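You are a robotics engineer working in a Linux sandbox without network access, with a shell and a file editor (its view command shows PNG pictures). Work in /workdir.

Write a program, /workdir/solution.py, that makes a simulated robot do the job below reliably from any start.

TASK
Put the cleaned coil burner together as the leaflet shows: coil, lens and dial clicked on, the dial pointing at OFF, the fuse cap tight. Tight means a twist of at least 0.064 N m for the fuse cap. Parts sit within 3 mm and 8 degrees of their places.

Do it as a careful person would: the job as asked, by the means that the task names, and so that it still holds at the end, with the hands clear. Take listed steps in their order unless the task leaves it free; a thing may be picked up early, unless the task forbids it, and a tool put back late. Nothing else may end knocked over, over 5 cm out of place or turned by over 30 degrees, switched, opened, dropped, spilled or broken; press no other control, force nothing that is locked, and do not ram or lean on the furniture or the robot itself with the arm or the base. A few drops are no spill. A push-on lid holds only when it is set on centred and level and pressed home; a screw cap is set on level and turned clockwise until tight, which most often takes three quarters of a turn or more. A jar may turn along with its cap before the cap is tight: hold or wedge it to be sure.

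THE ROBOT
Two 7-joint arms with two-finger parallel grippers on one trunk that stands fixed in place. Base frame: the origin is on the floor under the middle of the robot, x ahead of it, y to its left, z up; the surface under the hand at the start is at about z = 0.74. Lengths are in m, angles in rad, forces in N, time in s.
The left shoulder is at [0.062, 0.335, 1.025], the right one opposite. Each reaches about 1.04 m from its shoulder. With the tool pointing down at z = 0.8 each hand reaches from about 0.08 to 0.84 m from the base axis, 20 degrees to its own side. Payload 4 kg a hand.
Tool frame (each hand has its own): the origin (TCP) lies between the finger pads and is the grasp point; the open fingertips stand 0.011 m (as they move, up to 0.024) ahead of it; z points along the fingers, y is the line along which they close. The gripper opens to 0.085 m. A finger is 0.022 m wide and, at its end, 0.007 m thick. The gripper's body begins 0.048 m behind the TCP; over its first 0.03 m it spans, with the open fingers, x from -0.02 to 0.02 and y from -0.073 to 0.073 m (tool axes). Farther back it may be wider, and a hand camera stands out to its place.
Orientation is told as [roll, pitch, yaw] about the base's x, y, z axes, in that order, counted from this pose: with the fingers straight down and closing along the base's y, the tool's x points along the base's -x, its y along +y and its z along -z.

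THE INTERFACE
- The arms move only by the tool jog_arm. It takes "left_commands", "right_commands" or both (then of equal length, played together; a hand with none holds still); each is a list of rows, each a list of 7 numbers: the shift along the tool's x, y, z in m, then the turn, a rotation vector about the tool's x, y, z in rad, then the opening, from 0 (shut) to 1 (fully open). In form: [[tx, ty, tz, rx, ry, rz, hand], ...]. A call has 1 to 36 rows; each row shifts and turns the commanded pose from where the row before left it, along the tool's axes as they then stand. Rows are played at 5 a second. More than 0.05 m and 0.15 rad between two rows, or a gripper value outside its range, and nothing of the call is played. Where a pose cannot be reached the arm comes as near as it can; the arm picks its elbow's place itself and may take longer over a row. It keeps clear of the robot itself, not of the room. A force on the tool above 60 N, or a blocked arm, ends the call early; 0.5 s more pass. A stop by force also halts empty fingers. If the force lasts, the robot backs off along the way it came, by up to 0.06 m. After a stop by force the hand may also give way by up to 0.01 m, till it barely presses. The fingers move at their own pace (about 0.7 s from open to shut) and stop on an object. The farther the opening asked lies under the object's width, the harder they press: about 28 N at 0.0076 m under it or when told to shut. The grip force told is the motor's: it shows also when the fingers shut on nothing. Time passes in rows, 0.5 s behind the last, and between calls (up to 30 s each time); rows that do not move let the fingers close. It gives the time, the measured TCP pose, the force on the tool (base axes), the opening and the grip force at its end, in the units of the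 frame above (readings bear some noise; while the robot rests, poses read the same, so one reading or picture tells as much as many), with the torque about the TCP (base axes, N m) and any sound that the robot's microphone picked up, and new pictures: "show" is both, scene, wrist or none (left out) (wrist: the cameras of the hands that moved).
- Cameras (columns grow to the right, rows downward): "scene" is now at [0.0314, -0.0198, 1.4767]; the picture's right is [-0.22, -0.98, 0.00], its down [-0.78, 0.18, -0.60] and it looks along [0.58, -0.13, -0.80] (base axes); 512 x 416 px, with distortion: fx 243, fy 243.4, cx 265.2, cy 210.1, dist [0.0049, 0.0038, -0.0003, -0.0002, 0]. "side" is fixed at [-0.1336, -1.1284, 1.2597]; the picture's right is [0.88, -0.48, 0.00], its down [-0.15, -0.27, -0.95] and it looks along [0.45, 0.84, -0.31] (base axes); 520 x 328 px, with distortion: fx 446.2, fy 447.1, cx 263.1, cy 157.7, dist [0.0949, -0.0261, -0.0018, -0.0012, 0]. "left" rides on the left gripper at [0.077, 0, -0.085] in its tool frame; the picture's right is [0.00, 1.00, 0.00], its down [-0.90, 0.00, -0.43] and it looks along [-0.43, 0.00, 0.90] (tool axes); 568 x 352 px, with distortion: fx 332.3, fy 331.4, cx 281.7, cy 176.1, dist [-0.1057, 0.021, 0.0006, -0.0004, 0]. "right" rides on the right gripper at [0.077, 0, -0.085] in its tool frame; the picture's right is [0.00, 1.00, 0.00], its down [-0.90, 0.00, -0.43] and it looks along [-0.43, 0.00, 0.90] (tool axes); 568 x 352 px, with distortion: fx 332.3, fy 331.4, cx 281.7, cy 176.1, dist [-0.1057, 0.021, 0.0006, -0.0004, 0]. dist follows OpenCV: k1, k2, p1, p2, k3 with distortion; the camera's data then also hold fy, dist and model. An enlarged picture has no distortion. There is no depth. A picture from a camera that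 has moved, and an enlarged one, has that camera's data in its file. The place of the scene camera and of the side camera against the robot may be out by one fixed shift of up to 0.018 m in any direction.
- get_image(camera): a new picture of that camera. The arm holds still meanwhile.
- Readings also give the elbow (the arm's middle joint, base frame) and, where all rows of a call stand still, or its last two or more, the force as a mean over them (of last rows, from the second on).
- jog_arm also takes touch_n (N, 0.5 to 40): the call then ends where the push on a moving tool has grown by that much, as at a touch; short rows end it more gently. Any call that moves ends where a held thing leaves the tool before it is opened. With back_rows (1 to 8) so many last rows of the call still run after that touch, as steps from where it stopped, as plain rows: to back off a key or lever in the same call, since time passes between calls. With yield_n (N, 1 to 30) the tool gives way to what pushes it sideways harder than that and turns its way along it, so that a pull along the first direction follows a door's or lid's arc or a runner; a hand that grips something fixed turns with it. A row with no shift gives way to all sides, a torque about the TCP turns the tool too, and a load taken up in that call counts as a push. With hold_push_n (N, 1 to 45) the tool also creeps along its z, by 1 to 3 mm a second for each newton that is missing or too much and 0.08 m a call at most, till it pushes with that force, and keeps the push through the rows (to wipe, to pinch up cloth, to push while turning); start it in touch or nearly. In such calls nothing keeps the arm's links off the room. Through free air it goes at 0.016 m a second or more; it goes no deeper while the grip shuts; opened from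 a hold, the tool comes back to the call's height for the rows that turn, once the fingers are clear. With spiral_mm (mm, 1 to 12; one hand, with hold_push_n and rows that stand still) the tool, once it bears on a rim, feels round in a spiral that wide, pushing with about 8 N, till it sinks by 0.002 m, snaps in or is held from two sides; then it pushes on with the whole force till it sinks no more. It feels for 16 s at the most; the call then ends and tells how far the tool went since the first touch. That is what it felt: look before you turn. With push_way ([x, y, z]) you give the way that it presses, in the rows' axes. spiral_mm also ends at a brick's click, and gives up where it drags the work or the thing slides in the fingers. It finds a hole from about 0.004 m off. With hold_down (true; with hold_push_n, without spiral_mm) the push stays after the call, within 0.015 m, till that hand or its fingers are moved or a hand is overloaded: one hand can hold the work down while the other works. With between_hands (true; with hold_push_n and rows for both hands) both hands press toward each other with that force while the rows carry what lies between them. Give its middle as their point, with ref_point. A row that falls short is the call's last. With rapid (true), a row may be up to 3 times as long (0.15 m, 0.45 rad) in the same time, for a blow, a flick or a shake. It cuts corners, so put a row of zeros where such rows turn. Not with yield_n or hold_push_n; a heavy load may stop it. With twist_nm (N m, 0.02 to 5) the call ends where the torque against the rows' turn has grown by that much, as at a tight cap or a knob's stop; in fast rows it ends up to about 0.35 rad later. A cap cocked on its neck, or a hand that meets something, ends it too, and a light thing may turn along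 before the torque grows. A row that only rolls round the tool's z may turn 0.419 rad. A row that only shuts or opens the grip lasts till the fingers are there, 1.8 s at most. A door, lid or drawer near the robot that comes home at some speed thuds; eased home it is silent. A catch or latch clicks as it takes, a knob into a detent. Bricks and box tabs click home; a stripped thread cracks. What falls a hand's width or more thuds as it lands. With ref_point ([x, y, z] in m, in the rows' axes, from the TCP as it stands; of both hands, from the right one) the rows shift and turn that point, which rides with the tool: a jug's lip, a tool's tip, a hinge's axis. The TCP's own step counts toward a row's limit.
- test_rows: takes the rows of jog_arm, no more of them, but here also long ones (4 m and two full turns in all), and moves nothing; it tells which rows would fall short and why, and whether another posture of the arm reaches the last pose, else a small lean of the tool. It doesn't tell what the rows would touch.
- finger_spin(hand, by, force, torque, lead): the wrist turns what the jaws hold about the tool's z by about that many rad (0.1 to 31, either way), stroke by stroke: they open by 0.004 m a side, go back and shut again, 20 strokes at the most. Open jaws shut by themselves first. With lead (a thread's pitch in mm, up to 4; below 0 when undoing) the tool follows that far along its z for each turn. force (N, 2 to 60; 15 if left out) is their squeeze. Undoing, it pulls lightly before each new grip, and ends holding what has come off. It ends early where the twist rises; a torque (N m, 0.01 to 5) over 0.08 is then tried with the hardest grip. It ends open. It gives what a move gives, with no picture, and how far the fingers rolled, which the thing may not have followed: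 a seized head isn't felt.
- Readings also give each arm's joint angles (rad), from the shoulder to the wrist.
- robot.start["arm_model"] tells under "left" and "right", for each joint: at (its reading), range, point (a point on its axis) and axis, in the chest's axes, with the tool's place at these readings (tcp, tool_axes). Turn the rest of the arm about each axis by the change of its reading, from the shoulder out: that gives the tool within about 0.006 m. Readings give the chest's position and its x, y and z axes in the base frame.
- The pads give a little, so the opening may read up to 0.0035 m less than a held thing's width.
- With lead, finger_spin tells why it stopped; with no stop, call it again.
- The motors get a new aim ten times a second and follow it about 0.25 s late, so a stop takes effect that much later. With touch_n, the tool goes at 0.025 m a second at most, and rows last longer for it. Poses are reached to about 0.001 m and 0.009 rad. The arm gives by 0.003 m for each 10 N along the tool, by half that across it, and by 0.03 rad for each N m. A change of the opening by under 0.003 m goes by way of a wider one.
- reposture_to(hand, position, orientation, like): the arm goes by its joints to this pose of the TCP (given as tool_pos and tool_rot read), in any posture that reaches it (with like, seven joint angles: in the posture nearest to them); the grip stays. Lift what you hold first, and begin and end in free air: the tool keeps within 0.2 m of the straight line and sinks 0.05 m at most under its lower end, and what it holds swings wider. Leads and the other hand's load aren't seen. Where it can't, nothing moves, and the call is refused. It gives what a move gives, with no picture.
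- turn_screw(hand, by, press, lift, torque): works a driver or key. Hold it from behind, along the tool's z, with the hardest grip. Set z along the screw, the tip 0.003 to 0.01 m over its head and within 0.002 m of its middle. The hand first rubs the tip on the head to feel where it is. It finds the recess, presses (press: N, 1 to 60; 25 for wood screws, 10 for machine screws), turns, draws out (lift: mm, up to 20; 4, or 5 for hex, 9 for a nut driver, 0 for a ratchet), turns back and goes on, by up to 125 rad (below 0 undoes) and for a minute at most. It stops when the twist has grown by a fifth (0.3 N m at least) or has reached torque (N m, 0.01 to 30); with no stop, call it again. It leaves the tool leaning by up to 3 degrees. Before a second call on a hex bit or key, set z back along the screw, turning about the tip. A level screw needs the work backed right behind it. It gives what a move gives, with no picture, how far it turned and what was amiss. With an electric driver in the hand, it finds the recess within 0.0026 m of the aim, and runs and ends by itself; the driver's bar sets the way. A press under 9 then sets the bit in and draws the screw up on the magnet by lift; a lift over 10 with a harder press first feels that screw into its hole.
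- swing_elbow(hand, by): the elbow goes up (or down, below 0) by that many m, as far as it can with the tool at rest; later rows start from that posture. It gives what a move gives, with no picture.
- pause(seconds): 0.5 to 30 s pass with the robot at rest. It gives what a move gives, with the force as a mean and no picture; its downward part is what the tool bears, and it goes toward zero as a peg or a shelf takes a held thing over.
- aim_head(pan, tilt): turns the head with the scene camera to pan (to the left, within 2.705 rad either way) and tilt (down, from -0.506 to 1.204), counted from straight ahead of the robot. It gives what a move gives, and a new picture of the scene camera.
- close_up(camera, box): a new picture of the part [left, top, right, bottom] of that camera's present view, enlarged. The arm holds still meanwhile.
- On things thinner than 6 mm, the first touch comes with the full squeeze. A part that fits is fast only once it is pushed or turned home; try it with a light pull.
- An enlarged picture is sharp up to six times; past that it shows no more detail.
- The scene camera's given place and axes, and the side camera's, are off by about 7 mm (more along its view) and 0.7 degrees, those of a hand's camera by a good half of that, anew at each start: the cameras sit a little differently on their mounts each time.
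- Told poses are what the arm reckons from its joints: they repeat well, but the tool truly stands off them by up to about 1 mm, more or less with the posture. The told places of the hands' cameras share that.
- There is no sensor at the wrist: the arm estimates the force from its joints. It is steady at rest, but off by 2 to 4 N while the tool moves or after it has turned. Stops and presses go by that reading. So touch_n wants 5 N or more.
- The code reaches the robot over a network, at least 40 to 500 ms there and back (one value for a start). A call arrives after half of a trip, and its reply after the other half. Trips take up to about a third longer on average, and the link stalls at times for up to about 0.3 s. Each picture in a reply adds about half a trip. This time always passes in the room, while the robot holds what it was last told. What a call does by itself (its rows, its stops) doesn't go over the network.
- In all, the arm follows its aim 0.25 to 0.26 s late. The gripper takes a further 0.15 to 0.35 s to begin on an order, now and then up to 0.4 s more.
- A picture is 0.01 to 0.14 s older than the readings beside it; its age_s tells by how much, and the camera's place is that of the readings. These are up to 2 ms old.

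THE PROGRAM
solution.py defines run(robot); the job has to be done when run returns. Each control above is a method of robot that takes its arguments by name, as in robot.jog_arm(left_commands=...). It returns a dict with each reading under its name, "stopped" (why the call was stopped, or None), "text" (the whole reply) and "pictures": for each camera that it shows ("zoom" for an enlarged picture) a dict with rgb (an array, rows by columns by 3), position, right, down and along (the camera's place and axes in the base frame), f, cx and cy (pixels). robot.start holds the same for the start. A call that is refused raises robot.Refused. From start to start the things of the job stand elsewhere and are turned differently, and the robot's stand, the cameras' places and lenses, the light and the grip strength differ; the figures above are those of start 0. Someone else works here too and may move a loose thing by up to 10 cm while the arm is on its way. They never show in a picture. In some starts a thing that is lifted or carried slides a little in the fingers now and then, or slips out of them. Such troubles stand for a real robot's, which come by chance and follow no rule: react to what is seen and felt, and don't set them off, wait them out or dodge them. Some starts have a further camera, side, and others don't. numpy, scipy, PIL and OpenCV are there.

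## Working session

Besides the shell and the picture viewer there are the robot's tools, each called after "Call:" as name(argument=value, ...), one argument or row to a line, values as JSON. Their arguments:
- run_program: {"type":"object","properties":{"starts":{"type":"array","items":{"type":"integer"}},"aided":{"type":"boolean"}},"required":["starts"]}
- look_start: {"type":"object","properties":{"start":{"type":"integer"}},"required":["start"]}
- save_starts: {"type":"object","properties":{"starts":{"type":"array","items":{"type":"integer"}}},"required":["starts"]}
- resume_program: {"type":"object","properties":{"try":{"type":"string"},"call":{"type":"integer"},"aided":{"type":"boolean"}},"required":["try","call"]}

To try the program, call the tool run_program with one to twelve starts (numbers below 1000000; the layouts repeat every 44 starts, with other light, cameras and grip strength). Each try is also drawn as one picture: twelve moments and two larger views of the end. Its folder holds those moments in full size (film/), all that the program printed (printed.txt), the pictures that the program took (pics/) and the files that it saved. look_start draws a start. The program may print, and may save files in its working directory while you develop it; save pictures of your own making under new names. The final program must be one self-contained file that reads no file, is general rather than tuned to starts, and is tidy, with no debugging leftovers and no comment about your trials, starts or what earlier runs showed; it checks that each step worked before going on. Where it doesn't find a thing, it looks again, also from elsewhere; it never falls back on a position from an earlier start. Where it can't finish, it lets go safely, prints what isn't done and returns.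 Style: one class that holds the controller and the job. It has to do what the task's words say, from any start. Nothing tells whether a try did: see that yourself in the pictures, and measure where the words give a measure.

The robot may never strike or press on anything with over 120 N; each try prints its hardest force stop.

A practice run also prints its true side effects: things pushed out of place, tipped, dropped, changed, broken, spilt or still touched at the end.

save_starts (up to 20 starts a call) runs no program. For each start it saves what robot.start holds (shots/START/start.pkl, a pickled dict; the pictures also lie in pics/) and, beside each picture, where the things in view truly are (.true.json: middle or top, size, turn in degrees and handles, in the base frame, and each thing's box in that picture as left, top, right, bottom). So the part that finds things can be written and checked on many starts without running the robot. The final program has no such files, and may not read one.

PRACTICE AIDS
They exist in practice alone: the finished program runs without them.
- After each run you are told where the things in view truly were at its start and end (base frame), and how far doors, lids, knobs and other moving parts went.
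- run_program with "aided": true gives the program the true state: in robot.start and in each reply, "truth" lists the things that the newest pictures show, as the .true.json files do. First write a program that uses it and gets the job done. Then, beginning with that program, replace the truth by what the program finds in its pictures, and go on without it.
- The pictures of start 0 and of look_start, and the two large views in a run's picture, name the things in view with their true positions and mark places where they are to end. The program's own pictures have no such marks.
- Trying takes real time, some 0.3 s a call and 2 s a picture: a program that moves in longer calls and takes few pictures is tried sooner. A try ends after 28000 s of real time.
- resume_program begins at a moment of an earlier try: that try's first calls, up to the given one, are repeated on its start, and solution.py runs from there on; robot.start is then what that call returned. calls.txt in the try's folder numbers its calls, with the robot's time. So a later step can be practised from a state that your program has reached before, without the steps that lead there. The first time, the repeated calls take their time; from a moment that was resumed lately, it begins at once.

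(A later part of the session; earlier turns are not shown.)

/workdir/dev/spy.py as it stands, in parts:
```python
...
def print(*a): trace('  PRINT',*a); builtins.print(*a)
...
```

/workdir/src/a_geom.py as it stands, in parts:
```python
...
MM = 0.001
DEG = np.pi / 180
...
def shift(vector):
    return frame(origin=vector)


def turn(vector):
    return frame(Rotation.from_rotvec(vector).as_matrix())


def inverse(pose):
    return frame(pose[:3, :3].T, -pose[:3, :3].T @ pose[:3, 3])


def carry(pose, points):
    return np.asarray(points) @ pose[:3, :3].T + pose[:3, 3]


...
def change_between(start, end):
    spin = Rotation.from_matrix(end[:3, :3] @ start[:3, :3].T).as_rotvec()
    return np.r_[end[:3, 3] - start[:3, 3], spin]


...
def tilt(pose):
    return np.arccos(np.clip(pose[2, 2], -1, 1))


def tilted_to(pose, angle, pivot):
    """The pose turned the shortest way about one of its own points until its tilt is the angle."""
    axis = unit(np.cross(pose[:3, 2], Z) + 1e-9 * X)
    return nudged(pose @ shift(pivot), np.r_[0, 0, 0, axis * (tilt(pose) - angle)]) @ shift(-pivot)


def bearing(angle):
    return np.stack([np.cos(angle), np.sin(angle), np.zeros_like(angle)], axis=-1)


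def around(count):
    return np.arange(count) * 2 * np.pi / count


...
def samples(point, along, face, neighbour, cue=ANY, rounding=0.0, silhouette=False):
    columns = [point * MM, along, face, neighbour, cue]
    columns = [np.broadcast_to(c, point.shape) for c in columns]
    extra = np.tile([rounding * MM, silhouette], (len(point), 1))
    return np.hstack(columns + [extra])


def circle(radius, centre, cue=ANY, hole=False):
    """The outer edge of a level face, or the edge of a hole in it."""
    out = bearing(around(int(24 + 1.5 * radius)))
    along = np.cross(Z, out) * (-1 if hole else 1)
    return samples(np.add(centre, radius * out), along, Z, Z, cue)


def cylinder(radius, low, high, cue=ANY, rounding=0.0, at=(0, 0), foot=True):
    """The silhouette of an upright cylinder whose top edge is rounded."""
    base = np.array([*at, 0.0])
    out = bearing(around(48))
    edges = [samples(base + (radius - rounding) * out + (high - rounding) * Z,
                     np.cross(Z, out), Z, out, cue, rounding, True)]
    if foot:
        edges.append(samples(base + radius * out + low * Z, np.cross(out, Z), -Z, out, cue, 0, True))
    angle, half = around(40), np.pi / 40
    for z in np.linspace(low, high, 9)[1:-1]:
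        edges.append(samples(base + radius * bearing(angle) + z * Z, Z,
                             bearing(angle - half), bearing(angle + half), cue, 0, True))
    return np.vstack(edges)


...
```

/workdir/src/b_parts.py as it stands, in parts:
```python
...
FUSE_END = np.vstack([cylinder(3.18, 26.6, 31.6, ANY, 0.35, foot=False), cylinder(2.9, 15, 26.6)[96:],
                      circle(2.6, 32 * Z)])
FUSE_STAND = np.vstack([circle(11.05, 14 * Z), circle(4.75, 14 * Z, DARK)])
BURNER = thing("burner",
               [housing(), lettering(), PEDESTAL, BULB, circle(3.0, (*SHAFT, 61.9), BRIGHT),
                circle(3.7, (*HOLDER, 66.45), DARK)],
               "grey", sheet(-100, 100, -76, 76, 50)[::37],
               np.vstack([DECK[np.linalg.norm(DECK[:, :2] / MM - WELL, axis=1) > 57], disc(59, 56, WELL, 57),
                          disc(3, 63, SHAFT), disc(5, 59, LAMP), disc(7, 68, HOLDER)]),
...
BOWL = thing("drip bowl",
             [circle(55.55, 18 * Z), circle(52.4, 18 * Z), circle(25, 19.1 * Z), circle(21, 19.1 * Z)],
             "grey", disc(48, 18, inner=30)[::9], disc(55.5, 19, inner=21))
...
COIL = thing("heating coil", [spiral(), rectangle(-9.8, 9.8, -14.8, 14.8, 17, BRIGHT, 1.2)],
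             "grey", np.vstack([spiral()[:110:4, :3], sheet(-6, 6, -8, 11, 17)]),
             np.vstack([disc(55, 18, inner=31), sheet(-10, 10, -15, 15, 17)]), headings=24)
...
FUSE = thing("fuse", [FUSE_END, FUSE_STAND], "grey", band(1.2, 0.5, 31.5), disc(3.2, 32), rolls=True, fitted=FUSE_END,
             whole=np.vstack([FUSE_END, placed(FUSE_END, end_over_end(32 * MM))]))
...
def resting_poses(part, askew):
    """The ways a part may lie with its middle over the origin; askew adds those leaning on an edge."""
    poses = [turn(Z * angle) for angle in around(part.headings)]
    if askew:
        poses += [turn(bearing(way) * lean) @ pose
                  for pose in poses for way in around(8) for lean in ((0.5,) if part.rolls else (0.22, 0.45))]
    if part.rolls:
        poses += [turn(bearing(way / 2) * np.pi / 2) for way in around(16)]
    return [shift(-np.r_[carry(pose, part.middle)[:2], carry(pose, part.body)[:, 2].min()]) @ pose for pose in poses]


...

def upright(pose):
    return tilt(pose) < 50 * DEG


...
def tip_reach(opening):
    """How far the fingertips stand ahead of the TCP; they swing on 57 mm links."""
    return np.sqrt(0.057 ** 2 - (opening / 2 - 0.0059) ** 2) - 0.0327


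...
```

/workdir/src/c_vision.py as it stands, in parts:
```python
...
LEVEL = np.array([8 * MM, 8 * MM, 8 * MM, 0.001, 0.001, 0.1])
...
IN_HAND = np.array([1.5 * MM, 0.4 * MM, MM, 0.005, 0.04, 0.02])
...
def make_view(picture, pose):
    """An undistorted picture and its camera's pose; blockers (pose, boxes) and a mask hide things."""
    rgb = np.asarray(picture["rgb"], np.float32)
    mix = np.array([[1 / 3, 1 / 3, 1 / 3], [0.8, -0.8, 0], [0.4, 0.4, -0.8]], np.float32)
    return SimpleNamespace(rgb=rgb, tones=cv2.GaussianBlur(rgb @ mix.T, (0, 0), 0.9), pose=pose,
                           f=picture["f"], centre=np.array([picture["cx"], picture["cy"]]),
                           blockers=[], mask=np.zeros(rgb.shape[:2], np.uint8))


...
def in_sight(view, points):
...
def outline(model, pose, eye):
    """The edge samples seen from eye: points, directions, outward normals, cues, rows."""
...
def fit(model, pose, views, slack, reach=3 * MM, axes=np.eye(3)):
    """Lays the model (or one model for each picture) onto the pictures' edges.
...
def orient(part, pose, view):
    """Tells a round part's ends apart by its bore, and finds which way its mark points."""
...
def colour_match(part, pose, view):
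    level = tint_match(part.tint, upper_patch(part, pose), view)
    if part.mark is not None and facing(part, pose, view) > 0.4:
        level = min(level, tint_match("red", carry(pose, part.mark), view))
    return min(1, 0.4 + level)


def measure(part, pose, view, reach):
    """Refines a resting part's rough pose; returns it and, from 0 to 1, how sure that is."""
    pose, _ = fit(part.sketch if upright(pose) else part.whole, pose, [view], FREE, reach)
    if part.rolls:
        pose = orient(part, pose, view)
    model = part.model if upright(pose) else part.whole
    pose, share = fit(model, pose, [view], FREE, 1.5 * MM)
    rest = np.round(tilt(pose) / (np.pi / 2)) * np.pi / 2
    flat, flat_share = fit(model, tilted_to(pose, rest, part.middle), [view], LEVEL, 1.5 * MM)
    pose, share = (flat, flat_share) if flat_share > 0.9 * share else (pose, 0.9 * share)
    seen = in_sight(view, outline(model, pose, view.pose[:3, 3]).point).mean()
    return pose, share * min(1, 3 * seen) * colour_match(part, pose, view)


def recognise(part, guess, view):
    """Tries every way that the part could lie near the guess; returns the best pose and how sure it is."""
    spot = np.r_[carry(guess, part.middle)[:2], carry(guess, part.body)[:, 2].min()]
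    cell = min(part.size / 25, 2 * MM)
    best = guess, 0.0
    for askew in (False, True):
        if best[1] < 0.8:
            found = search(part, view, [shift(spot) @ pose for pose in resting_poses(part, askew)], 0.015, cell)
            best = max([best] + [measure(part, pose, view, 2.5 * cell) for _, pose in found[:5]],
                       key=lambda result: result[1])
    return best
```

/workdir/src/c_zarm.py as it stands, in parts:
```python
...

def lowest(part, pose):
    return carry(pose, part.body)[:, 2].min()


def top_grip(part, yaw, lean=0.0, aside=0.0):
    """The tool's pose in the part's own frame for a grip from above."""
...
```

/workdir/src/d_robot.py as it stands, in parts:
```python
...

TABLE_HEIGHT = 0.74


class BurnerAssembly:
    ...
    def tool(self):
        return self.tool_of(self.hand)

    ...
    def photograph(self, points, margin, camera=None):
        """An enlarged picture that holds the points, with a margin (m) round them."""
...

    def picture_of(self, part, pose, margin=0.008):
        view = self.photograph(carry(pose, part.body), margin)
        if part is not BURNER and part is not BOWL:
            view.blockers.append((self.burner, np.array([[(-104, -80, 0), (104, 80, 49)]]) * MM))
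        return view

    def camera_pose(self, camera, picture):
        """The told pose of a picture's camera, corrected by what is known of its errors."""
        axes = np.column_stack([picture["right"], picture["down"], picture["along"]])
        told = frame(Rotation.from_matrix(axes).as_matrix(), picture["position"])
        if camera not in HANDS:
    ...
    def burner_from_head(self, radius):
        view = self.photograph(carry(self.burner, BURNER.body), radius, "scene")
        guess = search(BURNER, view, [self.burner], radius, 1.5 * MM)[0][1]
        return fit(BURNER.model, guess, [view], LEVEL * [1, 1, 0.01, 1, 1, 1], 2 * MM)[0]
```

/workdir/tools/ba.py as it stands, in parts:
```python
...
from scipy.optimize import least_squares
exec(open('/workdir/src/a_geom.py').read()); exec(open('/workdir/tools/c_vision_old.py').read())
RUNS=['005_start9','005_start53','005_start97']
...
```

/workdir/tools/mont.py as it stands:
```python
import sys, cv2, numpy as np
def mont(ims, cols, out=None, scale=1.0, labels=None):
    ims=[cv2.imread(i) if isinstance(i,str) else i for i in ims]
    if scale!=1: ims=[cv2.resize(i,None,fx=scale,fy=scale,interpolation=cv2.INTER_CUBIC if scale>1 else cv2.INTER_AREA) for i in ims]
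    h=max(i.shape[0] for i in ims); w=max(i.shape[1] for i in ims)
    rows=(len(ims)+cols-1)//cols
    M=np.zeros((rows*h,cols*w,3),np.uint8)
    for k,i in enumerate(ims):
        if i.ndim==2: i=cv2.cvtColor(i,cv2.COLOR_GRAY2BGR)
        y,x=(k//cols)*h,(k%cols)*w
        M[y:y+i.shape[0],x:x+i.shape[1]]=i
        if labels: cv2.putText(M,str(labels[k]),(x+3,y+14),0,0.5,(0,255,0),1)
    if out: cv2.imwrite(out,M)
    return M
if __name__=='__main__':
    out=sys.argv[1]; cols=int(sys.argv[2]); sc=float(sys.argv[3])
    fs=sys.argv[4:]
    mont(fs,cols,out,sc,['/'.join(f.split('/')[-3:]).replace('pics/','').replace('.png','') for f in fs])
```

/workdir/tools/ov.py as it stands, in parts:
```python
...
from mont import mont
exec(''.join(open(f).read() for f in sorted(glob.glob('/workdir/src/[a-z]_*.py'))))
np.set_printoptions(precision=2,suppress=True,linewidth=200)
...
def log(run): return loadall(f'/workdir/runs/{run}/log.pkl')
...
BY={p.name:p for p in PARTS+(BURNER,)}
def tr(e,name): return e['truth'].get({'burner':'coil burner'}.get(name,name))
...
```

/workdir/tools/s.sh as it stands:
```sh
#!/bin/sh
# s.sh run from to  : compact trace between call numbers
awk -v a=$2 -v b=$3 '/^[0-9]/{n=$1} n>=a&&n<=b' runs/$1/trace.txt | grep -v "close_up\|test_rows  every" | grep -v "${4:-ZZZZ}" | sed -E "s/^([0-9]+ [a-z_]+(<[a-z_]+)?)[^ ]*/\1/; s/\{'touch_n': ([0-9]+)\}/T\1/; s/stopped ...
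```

View /workdir/v/a.png

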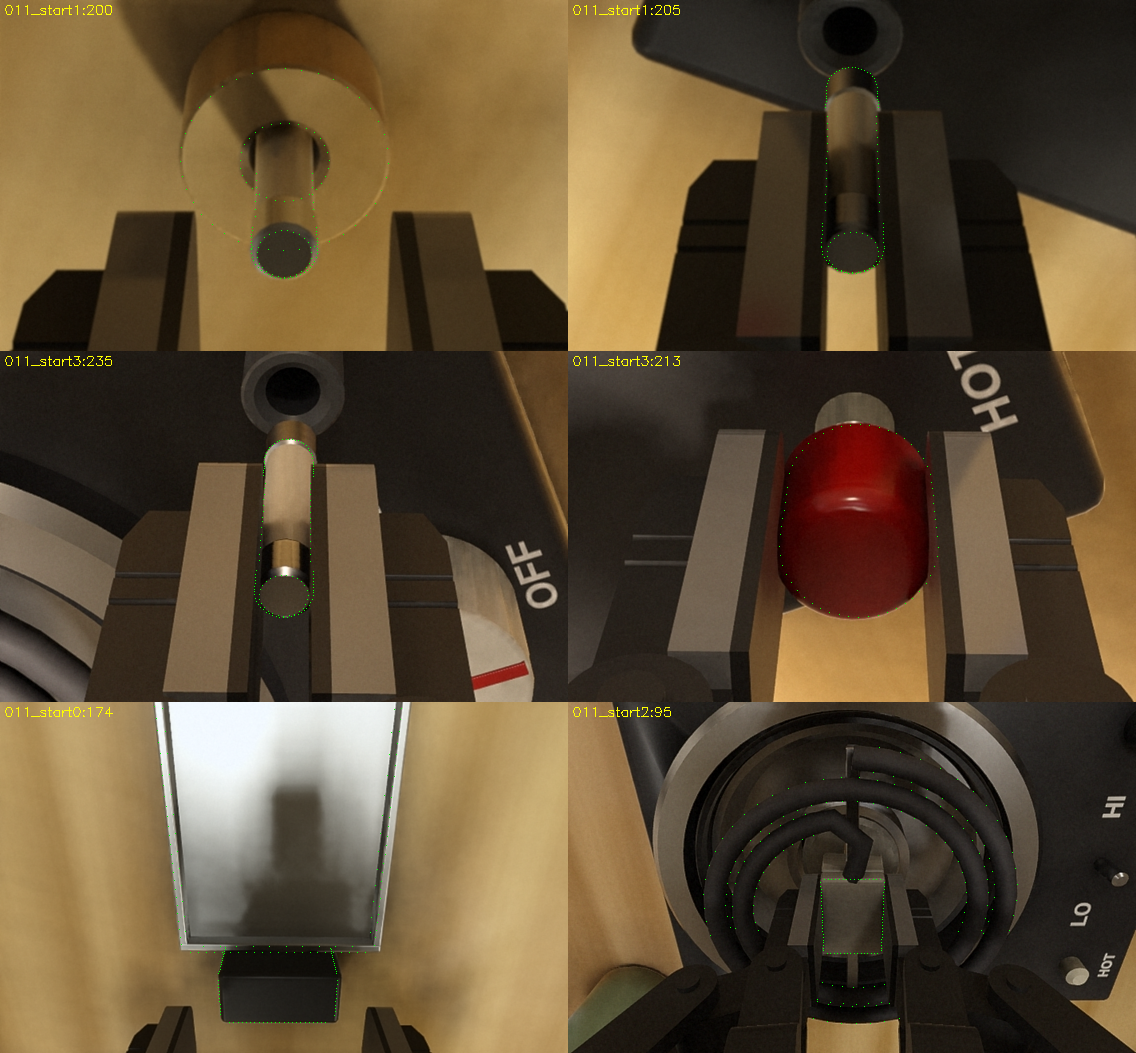

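```bash
cd /workdir; Q=1 W=420 tools/s.sh 011_start2 176 215 CAND | grep -v "^  REC.* 0\.[0-4][0-9] err" | head -50
```

```text
176 can_pass<plan test_rows  right hand would fall short: row 6,7,8,9,10,11 (row 6: joint 4 at its end (1 is at the shoulder); short by 0.027 m and 0.157 rad; another posture of the arm reaches the last pose)
177 can_pass<plan test_rows  right hand would fall short: row 6,7,8,9,10,11 (row 6: the arm would meet the other arm; short by 0.046 m and 0.541 rad; another posture of the arm reaches the last pose)
  PLAN crumb tray none 16.2s
  PRINT The crumb tray: no grip on it is within reach.
178 set_jaw<release t336.5 l [649.5,1.5,949.3] [0.003,-0.25,0.467] F [-1.2,1.6,-0.9] o 0.0851 0.0 q [-0.4,0.8,0.6,1.4,1.9]  
179 release<let_go t337.6 l [649.5,1.3,959.3] [0.003,-0.25,0.467] F [-1.2,2.8,0.6] o 0.0851 0.1 q [-0.4,0.8,0.5,1.4,1.9]  
180 look_at<inspect t340.3 l [433.8,-62.1,983.2] [-0.005,0.005,0.928] F [-1.6,0.0,0.7] o 0.0851 0.1 q [-0.4,1.2,0.3,1.3,1.2]  
  REC 182 burner [448.3 -42.3 750.0 h-1.3 t0.0] 0.81 err(-0.7 -0.3 0.0 t0 h-0) 1.2s
183 use<locate t347.2 l [359.4,379.0,1082.1] [0.002,-0.002,1.206] F [-0.8,0.4,-1.5] o 0.0851 0.1 q [-0.1,1.8,0.0,1.4,2.1]  
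184 park<use t348.4 l [360.3,380.1,1080.5] [0.004,-0.004,1.204] F [-1.3,-0.2,-1.7] o 0.0851 0.1 q [-0.1,1.8,0.0,1.4,2.1]  
185 look_at<inspect t352.5 r [674.9,-5.7,961.5] [0.0,-0.244,-0.492] F [-2.9,0.5,0.5] o 0.0851 0.0 q [-0.2,0.6,0.4,1.5,2.0]  
  REC 187 crumb tray [753.6 -1.5 743.0 h174.0 t9.8] 0.51 err(279.2 25.8 -13.5 t0 h175) 2.4s
  PLAN crumb tray none 0.1s
  PRINT The crumb tray: no grip on it is within reach.
188 set_jaw<release t357.1 r [674.9,-5.7,961.6] [0.0,-0.244,-0.492] F [-2.3,0.0,0.5] o 0.0851 0.1 q [-0.2,0.6,0.4,1.5,2.0]  
189 release<let_go t358.0 r [674.6,-6.0,972.1] [0.0,-0.244,-0.492] F [-1.0,-0.7,0.2] o 0.0851 0.1 q [-0.2,0.6,0.4,1.5,2.0]  
190 look_at<inspect t360.7 r [435.9,-21.5,982.7] [0.004,-0.005,-1.049] F [-0.8,1.5,0.6] o 0.0851 0.0 q [-0.2,1.4,0.1,1.2,1.3]  
  REC 192 burner [449.1 -42.4 749.9 h-1.1 t0.0] 0.85 err(0.0 -0.4 -0.1 t0 h-0) 0.7s
193 look_at<inspect t365.5 r [686.0,-20.9,945.3] [0.0,-0.246,-0.515] F [-2.3,0.1,0.0] o 0.0851 0.0 q [-0.2,0.7,0.4,1.4,2.0]  
198 look_at<inspect t379.9 r [697.1,-28.7,947.1] [0.007,-0.209,-1.04] F [-0.8,-0.3,-0.2] o 0.0851 0.0 q [-0.1,0.0,0.4,1.8,1.6]  ['right hand out of reach,approached as far as the arm can: row 6 (row 6: joint 4 at its end (1 is at the shoulder); short by 0.004 m and 0.122 rad)']
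  PRINT The crumb tray: a pose was out of the arm's reach.
199 set_jaw<release t380.8 r [696.9,-28.9,946.9] [0.005,-0.21,-1.038] F [-1.2,1.0,-0.2] o 0.0851 0.0 q [-0.1,0.0,0.4,1.8,1.6]  
200 release<let_go t381.9 r [695.5,-30.2,956.3] [0.008,-0.21,-1.039] F [-2.1,-0.1,-1.1] o 0.0851 0.1 q [-0.1,0.0,0.4,1.9,1.6]  
201 look_at<inspect t385.2 r [438.0,-20.7,984.5] [-0.005,0.002,-1.049] F [-1.1,0.2,0.5] o 0.0851 0.0 q [-0.3,1.4,0.2,1.2,1.3]  
  REC 203 burner [449.1 -42.4 749.7 h-1.1 t0.0] 0.86 err(0.1 -0.4 -0.3 t0 h-0) 0.7s
204 look_at<inspect t390.2 r [685.9,-21.5,946.2] [-0.001,-0.255,-0.522] F [-1.1,1.6,0.4] o 0.0851 0.1 q [-0.3,0.7,0.5,1.4,1.9]  
  REC 206 crumb tray [752.8 1.8 744.2 h175.1 t9.3] 0.52 err(279.3 28.6 -13.7 t0 h176) 3.3s
  PLAN crumb tray none 0.1s
  PRINT The crumb tray: no grip on it is within reach.
207 set_jaw<release t396.1 r [685.8,-21.4,946.4] [0.0,-0.255,-0.522] F [-0.6,2.7,1.5] o 0.0851 0.1 q [-0.3,0.7,0.5,1.4,1.9]  
208 release<let_go t397.0 r [685.6,-21.3,956.1] [0.0,-0.253,-0.52] F [-2.2,-0.5,1.9] o 0.0851 0.0 q [-0.3,0.6,0.5,1.4,2.0]  
209 look_at<inspect t399.9 r [436.8,-21.3,983.4] [-0.002,0.0,-1.045] F [-1.1,1.1,0.0] o 0.0851 0.0 q [-0.3,1.4,0.2,1.2,1.3]  
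  REC 211 burner [449.4 -42.3 749.8 h-1.1 t0.0] 0.85 err(0.4 -0.3 -0.2 t0 h-0) 0.5s
212 look_at<inspect t404.8 r [685.9,-19.2,946.2] [-0.003,-0.251,-0.515] F [-2.0,-1.2,-0.3] o 0.0851 0.1 q [-0.3,0.7,0.5,1.4,2.0]  
```

```bash
cd /workdir; W=330 tools/s.sh 011_start3 241 252 CAND; grep PLAN runs/011_start[03]/trace.txt | grep tray
```

```text
241 advance<lower_on t413.0 l [424.3,-2.5,863.5] [-0.004,0.075,1.189] F [-1.6,1.4,0.3] o 0.0065 41.7 T11 ["r9 TOUCH"]
242 advance<lower_on t414.8 l [424.2,-2.5,863.5] [-0.002,0.075,1.189] F [-0.4,-0.4,1.4] o 0.0065 40.7 T11 ["r5 TOUCH"]
   T fuse [0.423,-0.004,0.843] -69.0 3 [0.827,0.859]
243 lower_on<try_to_fit t416.3 l [423.7,-3.9,872.3] [0.002,0.066,1.18] F [0.6,0.3,0.9] o 0.0065 41.7  
  BURN 244 0.87 err(0.2 -0.5 -0.2 t0 h0)
  GRIP 245 fuse 0.89/0.92 [-0.2,-0.0,0.2,0.2,0.5,0.2] err(2.2 2.7 -5.0 t3)
246 align<lower_on t418.6 l [423.9,-3.0,873.4] [-0.009,0.073,1.187] F [-0.7,0.3,-1.4] o 0.0065 41.7  
   T fuse [0.424,-0.004,0.834] -68.0 4 [0.818,0.85]
247 advance<lower_on t421.2 l [424.0,-2.7,863.5] [-0.009,0.073,1.185] F [-0.5,1.3,0.5] o 0.006 41.7 T11 ["r9 TOUCH"]
248 advance<lower_on t422.9 l [424.0,-2.8,863.5] [-0.009,0.073,1.185] F [0.4,0.0,0.6] o 0.006 41.6 T11 ["r5 TOUCH"]
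   T fuse [0.425,0.001,0.816] -68.0 4 [0.8,0.832]
249 lower_on<try_to_fit t429.3 l [426.0,1.2,845.5] [0.002,0.064,1.187] F [0.3,0.2,1.1] o 0.0065 41.4 {'hold_push_n': 12,'spiral_mm': 4,'push_way': [-0.07293518110673816,0.008975908971532647,0.9972962911868581]} ['the left tool went since the first touch: [0.0018,0.004,-0.0179]','r6 it sank and bears again,or is held from two sid
  LOWERED fuse [-75.2 -49.1 45.4 h67.5 t0.6] snap False
   T fuse [0.425,0.0,0.816] -68.0 0 [0.8,0.832]
250 set_jaw<release t430.6 l [426.0,1.2,845.4] [0.002,0.064,1.187] F [0.6,-0.3,1.0] o 0.0147 0.1  
251 release<try_to_fit t431.9 l [425.9,1.6,900.7] [0.0,0.064,1.187] F [-0.1,-1.6,0.0] o 0.0147 0.1  
252 look_at<out_of_place t434.9 l [489.1,35.5,950.6] [0.004,0.002,1.105] F [0.4,-2.0,-0.3] o 0.0853 0.0  
runs/011_start0/trace.txt:  PLAN crumb tray right cost 1.56 seat False yaw 3.04 tilt 0.00 yaw 1.57 tilt 0.00 1.2s
runs/011_start0/trace.txt:  PLAN crumb tray right cost 0.01 seat True yaw -1.57 tilt 0.00 yaw -1.57 tilt 0.00 1.9s
runs/011_start3/trace.txt:  PLAN crumb tray right cost 1.57 seat False yaw -2.53 tilt 0.00 yaw 1.57 tilt 0.00 11.9s
runs/011_start3/trace.txt:  PLAN crumb tray right cost 0.00 seat True yaw -1.58 tilt 0.00 yaw -1.57 tilt 0.00 1.1s
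```

```bash
cd /workdir; cat > tools/ed.py <<'E'
def sub(f,a,b):
    f='/workdir/src/'+{'a':'a_geom','b':'b_parts','c':'c_vision','z':'c_zarm','d':'d_robot','e':'e_job'}[f]+'.py' if len(f)==1 else f
    s=open(f).read(); assert s.count(a)==1,(f,s.count(a),a); open(f,'w').write(s.replace(a,b,1))
def func(f,name,new):
    """replace def name (method or function) by new text"""
    import re
    f='/workdir/src/'+{'a':'a_geom','b':'b_parts','c':'c_vision','z':'c_zarm','d':'d_robot','e':'e_job'}[f]+'.py'
    L=open(f).read().split('\n'); i=next(k for k,l in enumerate(L) if re.match(r' *def '+name+r'\(',l)); ind=len(L[i])-len(L[i].lstrip())
    j=i+1
    while j<len(L) and (not L[j].strip() or len(L[j])-len(L[j].lstrip())>ind): j+=1
    while not L[j-1].strip(): j-=1
    if not new.strip():
        while j<len(L) and not L[j].strip(): j+=1
        L[i:j]=[]
    else: L[i:j]=new.strip('\n').split('\n')
    open(f,'w').write('\n'.join(L))
E
python3 - <<'E'
exec(open('/workdir/tools/ed.py').read())
sub('a','''def cylinder(radius''','''def seam(radius, z):
    """A line round the side of an upright cylinder."""
    out = bearing(around(48))
    return samples(radius * out + z * Z, np.cross(Z, out), out, out)


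def cylinder(radius''')
sub('b','''                      circle(2.6, 32 * Z)])''','''                      circle(2.6, 32 * Z), seam(3.1, 26.2)])''')
func('z','lowest','')
sub('b','''def upright(pose):''','''def lowest(part, pose):
    return carry(pose, part.body)[:, 2].min()


def upright(pose):''')
sub('b','carry(pose, part.body)[:, 2].min()]) @ pose for','lowest(part, pose)]) @ pose for')
sub('c','carry(guess, part.body)[:, 2].min()]','lowest(part, guess)]')
sub('c','''FREE =''','''SLIDING = LEVEL * [1, 1, 0.003, 1, 1, 1]
FREE =''')
sub('c','''    """An undistorted picture and its camera's pose; blockers (pose, boxes) and a mask hide things."""''','''    """An undistorted picture and its camera's pose.

    blockers (pose, boxes) and mask tell what is hidden; levels are heights at which things may rest.
    """''')
sub('c','blockers=[], mask','blockers=[], levels=[], mask')
func('c','measure','''
def measure(part, pose, view, reach):
    """Refines a resting part's rough pose; returns it and, from 0 to 1, how sure that is."""
    pose, _ = fit(part.sketch if upright(pose) else part.whole, pose, [view], FREE, reach)
    if part.rolls:
        pose = orient(part, pose, view)
    model = part.model if upright(pose) else part.whole
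    pose, share = fit(model, pose, [view], FREE, 1.5 * MM)
    points = outline(model, pose, view.pose[:3, 3]).point
    seen = in_sight(view, points)
    if not seen.any():
        return pose, 0.0
    flat, slack = tilted_to(pose, np.round(tilt(pose) / (np.pi / 2)) * np.pi / 2, part.middle), LEVEL
    rise = min([level - lowest(part, flat) for level in view.levels], key=abs, default=1)
    if abs(rise) < 0.012:
        ray = points[seen].mean(axis=0) - view.pose[:3, 3]
        flat, slack = shift(ray * rise / ray[2]) @ flat, SLIDING
    flat, flat_share = fit(model, flat, [view], slack, 1.5 * MM)
    pose, share = (flat, flat_share) if flat_share > 0.85 * share else (pose, 0.9 * share)
    return pose, share * min(1, 3 * seen.mean()) * colour_match(part, pose, view)
''')
func('d','picture_of','''
    def picture_of(self, part, pose, margin=0.008):
        view = self.photograph(carry(pose, part.body), margin)
        if part is not BURNER:
            in_stand = part is FUSE and upright(pose)
            view.levels = [self.ground] if in_stand else [self.ground, self.ground - BOARD_THICKNESS]
        if part is not BURNER and part is not BOWL:
            view.blockers.append((self.burner, np.array([[(-104, -80, 0), (104, 80, 49)]]) * MM))
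        return view
''')
sub('d','TABLE_HEIGHT = 0.74\n','TABLE_HEIGHT = 0.74\nBOARD_THICKNESS = 0.01\n')
sub('d','LEVEL * [1, 1, 0.01, 1, 1, 1]','SLIDING')
E
cat >> tools/ov.py <<'E'
def terr(e,T):
    part=BY[e['part']]; t=tr(e,part.name)
    if t is None: return np.zeros(3)*np.nan
    return (carry(T,part.middle+(np.array([-2.3,-1.2,.5])*MM if part is COIL else 0))-t['centre'])*1000
def runs(pat): return sorted(os.path.basename(p) for p in glob.glob('/workdir/runs/'+pat))
E
cat > tools/t3.py <<'E'
exec(open('/workdir/tools/ov.py').read())
np.set_printoptions(precision=1)
R={}
for run in runs('011*'):
    for e in log(run):
        if e['kind']=='hover':
            p=BY[e['part']]; v=view(run,e['view']); v.levels=[.75] if p is FUSE else [.75,.74]
            T,s=measure(p,e['guess'],v,2.5*MM); R.setdefault(p.name,[]).append(f"{s:.2f}{terr(e,T)}t{tilt(T)/DEG:.0f}")
for k,v in R.items(): print(k,*v)
E
OMP_NUM_THREADS=1 python3 tools/t3.py
```

```text
drip bowl 0.99[ 0.1 -0.2  0.5]t0 0.97[ 0.4 -0.1  0.5]t0 0.95[-0.8  0.2  0.5]t0 0.96[ 0.9 -0.4  0.5]t0
trim ring 0.07[ 36.2 -35.7   0.5]t0 0.98[ 0.  -0.2  0.5]t0 0.98[0.5 0.4 0.5]t0 0.97[-1.1 -0.2  0.5]t0 0.97[ 0.3 -0.2  0.5]t0
heating coil 0.86[ 0.   0.4 -0.5]t0 0.83[-0.4  0.6  0.3]t0 0.75[0.1 0.6 0.2]t0 0.72[ 0.3 -0.  -0.5]t0 0.84[-0.3 -0.  -0.5]t0 0.79[-0.1 -0.2 -0.5]t0
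crumb tray 0.60[-0.2  0.8  0. ]t0 0.80[ 0.2 -0.2  0. ]t0 0.88[ 0.1  0.  -0. ]t0 0.77[-0.1 -0.3 -0. ]t0 0.73[-0.6 -0.4  0. ]t0 0.94[-0.4 -0.7 -0. ]t0
heat dial 0.81[-0.5 -0.1 -0.2]t0 0.79[-0.4 -0.5 -0.2]t0 0.84[ 0.1 -0.9 -0.2]t0
lamp lens 1.00[-0.1  0.2  0.3]t0 1.00[ 0.2 -0.6  0.3]t0 1.00[ 0.4 -0.3  0.2]t0
fuse 0.89[-0.3  0.4  0. ]t0 0.84[-0.2 -0.3 -0. ]t0 0.91[-0.2 -0.6  0. ]t0
fuse cap 1.00[-0.7  0.1  0.5]t0 1.00[ 0.8 -0.6  0.5]t0 1.00[ 0.4 -0.4  0.5]t0
```

```bash
cd /workdir; cat > tools/t4.py <<'E'
exec(open('/workdir/tools/ov.py').read())
import time
np.set_printoptions(precision=1)
def held(part,pose,view,slack,pen,xs=(0,-3,3),zs=(0,3,6),As=(0,-.12,.12)):
    pinch = view.tool @ shift(Z * (tip_reach(part.width) - 6 * MM))
    fits=[]
    for x in xs:
      for z in zs:
        for a in As:
            slip=shift([x*MM,0,z*MM])@turn(Y*a)
            p,s=fit(part.whole,pinch@slip@inverse(pinch)@pose,[view],slack,2*MM,pinch[:3,:3])
            fits.append((s-pen*(bool(x)+.5*bool(z)+bool(a)),s,p))
    return max(fits,key=lambda f:f[0])[1:]
C=[]
for run in runs('011*'):
    prev=None
    for e in log(run):
        if e['kind']=='grip' and prev=='hover' and (len(sys.argv)<2 or e['part'].split()[-1] in sys.argv):
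            T=e['guess']; T=shift(-terr(e,T)*MM)@T if e['part']=='fuse' else e['out'][0] if e['part']=='crumb tray' else T
            C.append((e,view(run,e['view']),T))
        prev=e['kind']
C.sort(key=lambda c:c[0]['part'])
for name,slack,pen in (('old',IN_HAND,.03),('tight',np.array([.3*MM,.3*MM,.6*MM,.004,.01,.02]),.06)):
  print(name)
  for e,v,T in C:
    p=BY[e['part']]; pinch=v.tool@shift(Z*(tip_reach(p.width)-6*MM)); out=[]
    for x,z,a in ((0,0,0),(0,2,0),(0,5,0),(2.5,0,0),(0,0,.08),(-2,3,-.1)):
        G=pinch@inverse(shift([x*MM,0,z*MM])@turn(Y*a))@inverse(pinch)@T
        s,P=held(p,G,v,slack,pen); d=change_between(inverse(v.tool)@T,inverse(v.tool)@P)*1000
        out.append(f"{s:.2f}({d[0]:.1f},{d[2]:.1f},{d[4]:.0f})")
    print('  ',p.name.split()[-1],*out)
E
OMP_NUM_THREADS=1 python3 tools/t4.py fuse lens dial cap coil tray
```

```text
old
   tray 0.74(0.1,-0.1,7) 0.74(0.2,-0.2,6) 0.74(0.2,-0.2,6) 0.75(0.0,0.0,5) 0.75(-0.6,-0.1,-52) 0.76(0.3,-0.3,5)
   tray 0.87(0.3,-0.5,-10) 0.85(0.2,-0.3,-6) 0.85(0.2,-0.3,-6) 0.85(0.2,-0.4,-8) 0.88(0.3,-0.5,-9) 0.86(0.3,-0.5,-8)
   tray 0.76(-0.1,0.1,2) 0.74(-0.1,0.2,4) 0.74(-0.1,0.2,4) 0.77(-0.4,0.8,11) 0.76(-0.0,0.1,2) 0.76(0.2,-0.4,-6)
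   tray 0.76(-0.3,0.3,9) 0.73(-0.2,0.2,2) 0.73(-0.2,0.2,2) 0.75(-0.2,0.3,9) 0.76(-0.0,0.1,8) 0.76(-0.3,0.5,16)
   tray 0.67(0.2,-0.2,4) 0.68(0.4,-0.4,7) 0.68(0.4,-0.4,7) 0.67(0.0,-0.0,0) 0.69(-2.5,-0.6,-179) 0.67(0.3,-0.2,4)
   tray 0.78(-0.0,0.1,1) 0.82(0.3,-0.6,-8) 0.82(0.3,-0.6,-8) 0.79(-0.3,0.6,10) 0.77(-0.0,0.1,2) 0.77(0.9,-1.4,-21)
   fuse 0.95(-0.7,2.2,29) 0.91(-0.0,1.0,18) 0.91(-0.0,1.0,18) 0.95(-0.6,2.1,29) 0.95(-1.0,2.7,33) 0.93(-0.9,2.4,29)
   fuse 0.87(-0.5,0.2,7) 0.87(0.4,-1.4,-6) 0.87(0.4,-1.4,-6) 0.88(-0.5,0.1,7) 0.88(-0.4,0.1,8) 0.85(-0.7,0.5,8)
   fuse 0.91(-1.0,2.6,10) 0.89(-1.4,3.3,14) 0.86(-0.2,1.1,0) 0.89(-1.3,3.0,11) 0.89(-1.1,2.6,7) 0.90(-1.1,2.8,10)
   cap 0.79(-0.5,2.3,119) 0.79(-0.6,2.7,130) 0.82(1.7,-4.2,-154) 0.79(-0.7,2.6,121) 0.72(0.2,-0.7,-44) 0.79(-0.5,2.2,102)
   cap 0.80(-0.2,0.5,-12) 0.79(-0.0,-0.1,-39) 0.89(0.5,-3.0,-174) 0.81(-0.4,-0.3,-97) 0.81(-0.3,-0.0,-63) 0.83(0.2,-1.0,-74)
   cap 0.79(-0.1,-0.2,2) 0.78(0.3,-1.4,-37) 0.81(1.6,-3.6,-75) 0.82(-0.1,-0.3,1) 0.78(0.0,-1.0,-35) 0.79(-0.1,0.6,52)
   dial 0.73(-0.1,-0.0,-8) 0.71(0.0,-0.2,-7) 0.73(-0.2,0.1,-8) 0.73(-0.2,0.0,-9) 0.73(-0.2,0.0,-13) 0.72(0.1,-0.3,-7)
   dial 0.69(-0.1,0.1,9) 0.66(0.1,-0.3,0) 0.67(-0.2,0.2,12) 0.66(-0.2,0.1,9) 0.65(-0.1,-0.3,-15) 0.69(0.0,0.1,21)
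   dial 0.69(0.1,0.3,-9) 0.70(0.2,0.1,-9) 0.70(0.2,0.1,-9) 0.69(-0.0,0.4,-11) 0.70(-0.0,0.4,-17) 0.71(0.4,-0.1,-9)
   coil 0.51(-0.1,0.3,-6) 0.52(-0.1,0.2,-4) 0.52(-0.1,0.2,-4) 0.51(-0.2,0.3,-7) 0.51(-0.2,0.3,-9) 0.51(0.2,-0.1,5)
   coil 0.56(-0.3,-0.2,-10) 0.58(-0.2,-0.4,-7) 0.58(-0.2,-0.4,-7) 0.57(-0.4,-0.2,-14) 0.55(-0.6,-0.1,-20) 0.57(-0.1,-0.6,-2)
   coil 0.55(-0.1,-0.0,-5) 0.55(0.0,-0.2,-2) 0.55(0.0,-0.2,-2) 0.54(-0.1,0.0,-7) 0.53(-0.2,0.1,-9) 0.53(0.3,-0.5,8)
   coil 0.55(-0.3,0.4,-7) 0.55(-0.1,0.2,-4) 0.55(-0.1,0.2,-4) 0.54(-0.1,0.2,-5) 0.53(-0.2,0.2,-8) 0.52(0.5,-0.7,13)
   lens 0.66(-0.7,1.2,25) 0.67(0.0,0.0,10) 0.67(0.0,0.0,10) 0.66(0.1,-0.1,1) 0.66(0.3,-0.3,33) 0.65(0.7,-0.4,90)
   lens 0.63(-0.1,-1.0,115) 0.67(0.3,-2.4,4) 0.65(0.9,-3.6,-33) 0.60(-0.7,-0.7,17) 0.63(-0.3,-1.1,51) 0.63(0.9,-2.6,93)
   lens 0.64(-0.1,-0.3,-106) 0.72(-1.6,1.6,-132) 0.70(-1.6,1.5,-132) 0.63(-0.2,0.6,-6) 0.65(-0.0,-0.2,-72) 0.66(3.5,-2.8,227)
tight
   tray 0.75(0.0,-0.0,2) 0.76(0.2,-0.2,2) 0.76(0.2,-0.2,2) 0.75(0.3,-0.2,5) 0.71(-1.1,0.0,-81) 0.72(0.6,0.4,98)
   tray 0.84(0.1,-0.2,-4) 0.86(0.4,-0.6,-10) 0.86(0.4,-0.6,-10) 0.85(0.3,-0.4,-6) 0.74(0.6,-0.2,34) 0.69(1.6,-2.2,-32)
   tray 0.76(-0.0,0.1,1) 0.78(0.2,-0.4,-5) 0.78(0.2,-0.4,-5) 0.69(-2.7,-0.4,-4) 0.69(0.4,0.1,33) 0.76(-0.5,0.4,-2)
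   tray 0.71(-0.0,0.0,0) 0.73(-0.2,0.2,2) 0.73(-0.2,0.2,2) 0.70(0.3,-0.3,-2) 0.58(-1.0,1.0,-81) 0.68(1.8,-2.1,-20)
   tray 0.67(0.1,-0.1,0) 0.66(0.3,-0.4,-7) 0.67(-0.0,0.1,1) 0.66(0.3,-0.3,3) 0.64(-1.0,-0.3,-82) 0.57(3.3,-2.3,95)
   tray 0.77(-0.0,0.0,0) 0.81(0.2,-0.5,-7) 0.81(0.2,-0.5,-7) 0.80(0.2,-0.2,-1) 0.74(0.4,0.1,35) 0.70(1.5,-2.1,-30)
   fuse 0.92(-0.4,1.5,17) 0.85(0.5,-0.4,-7) 0.85(0.0,0.8,10) 0.91(0.5,-0.0,6) 0.90(-4.8,3.2,-74) 0.88(1.2,-1.1,-4)
   fuse 0.88(-0.2,-0.4,3) 0.87(0.2,-1.2,-5) 0.87(0.2,-1.2,-5) 0.83(0.3,-0.7,8) 0.81(-4.3,1.5,-83) 0.74(1.4,-3.2,-19)
   fuse 0.90(-0.4,1.8,8) 0.86(-0.1,1.0,-0) 0.86(-0.1,1.0,-0) 0.84(-2.7,5.1,14) 0.75(-2.2,0.1,-89) 0.80(1.7,-2.3,-23)
   cap 0.69(0.0,0.2,-1) 0.72(0.3,-0.3,-9) 0.72(0.3,-0.3,-9) 0.77(-0.2,1.9,114) 0.63(0.6,0.2,38) 0.77(-0.1,1.8,103)
   cap 0.81(-0.1,0.4,-1) 0.80(-0.2,0.6,1) 0.80(-0.2,0.6,1) 0.79(0.2,0.1,0) 0.80(0.5,0.2,40) 0.83(0.1,1.4,100)
   cap 0.83(-0.1,-0.3,1) 0.81(0.2,-0.9,-7) 0.81(0.2,-0.9,-7) 0.81(0.2,-0.6,1) 0.69(0.5,-0.2,40) 0.71(-0.1,1.5,104)
   dial 0.73(-0.0,-0.1,-4) 0.72(0.2,-0.4,-4) 0.73(-0.1,0.1,-4) 0.71(0.2,-0.3,-1) 0.59(-0.8,0.2,-78) 0.73(-0.8,0.5,-20)
   dial 0.68(-0.1,-0.1,3) 0.67(0.2,-0.5,-3) 0.67(0.2,-0.5,-3) 0.68(0.2,-0.3,3) 0.69(0.4,-0.1,34) 0.47(3.2,-2.6,93)
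   dial 0.69(0.1,0.3,-4) 0.70(0.3,-0.0,-6) 0.70(0.3,-0.0,-6) 0.70(0.3,0.1,-2) 0.56(-0.7,0.6,-78) 0.66(-0.7,1.0,-23)
   coil 0.53(-0.1,0.2,-3) 0.51(0.1,-0.0,-1) 0.53(-0.1,0.3,-4) 0.52(0.1,0.1,2) 0.46(0.4,-0.2,14) 0.50(-0.6,0.7,-20)
   coil 0.57(-0.2,-0.3,-4) 0.55(0.0,-0.7,1) 0.55(0.0,-0.7,1) 0.54(0.1,-0.2,6) 0.45(0.5,-0.4,28) 0.55(-0.8,0.1,-24)
   coil 0.55(-0.0,-0.1,-3) 0.54(0.1,-0.3,0) 0.56(-0.1,0.1,-4) 0.55(0.2,-0.2,2) 0.50(0.4,-0.4,13) 0.42(2.3,2.2,107)
   coil 0.54(-0.0,0.0,-1) 0.53(0.2,-0.3,3) 0.55(-0.1,0.2,-2) 0.54(0.2,-0.2,4) 0.52(0.4,-0.5,14) 0.51(-0.7,0.5,-26)
   lens 0.66(0.1,-0.1,0) 0.67(-0.2,0.4,2) 0.67(-0.2,0.4,2) 0.64(0.4,-0.5,1) 0.66(0.3,-0.2,40) 0.68(-0.6,1.7,101)
   lens 0.58(-0.4,-1.2,3) 0.61(0.1,-2.1,0) 0.61(0.1,-2.1,0) 0.61(-0.1,-1.6,3) 0.61(-0.1,-1.2,43) 0.61(0.2,-1.7,96)
   lens 0.61(0.1,0.2,-0) 0.64(-0.2,0.6,1) 0.64(-0.2,0.6,1) 0.67(-5.4,6.5,-1) 0.66(-0.5,0.4,-80) 0.65(-0.6,1.1,-22)
```

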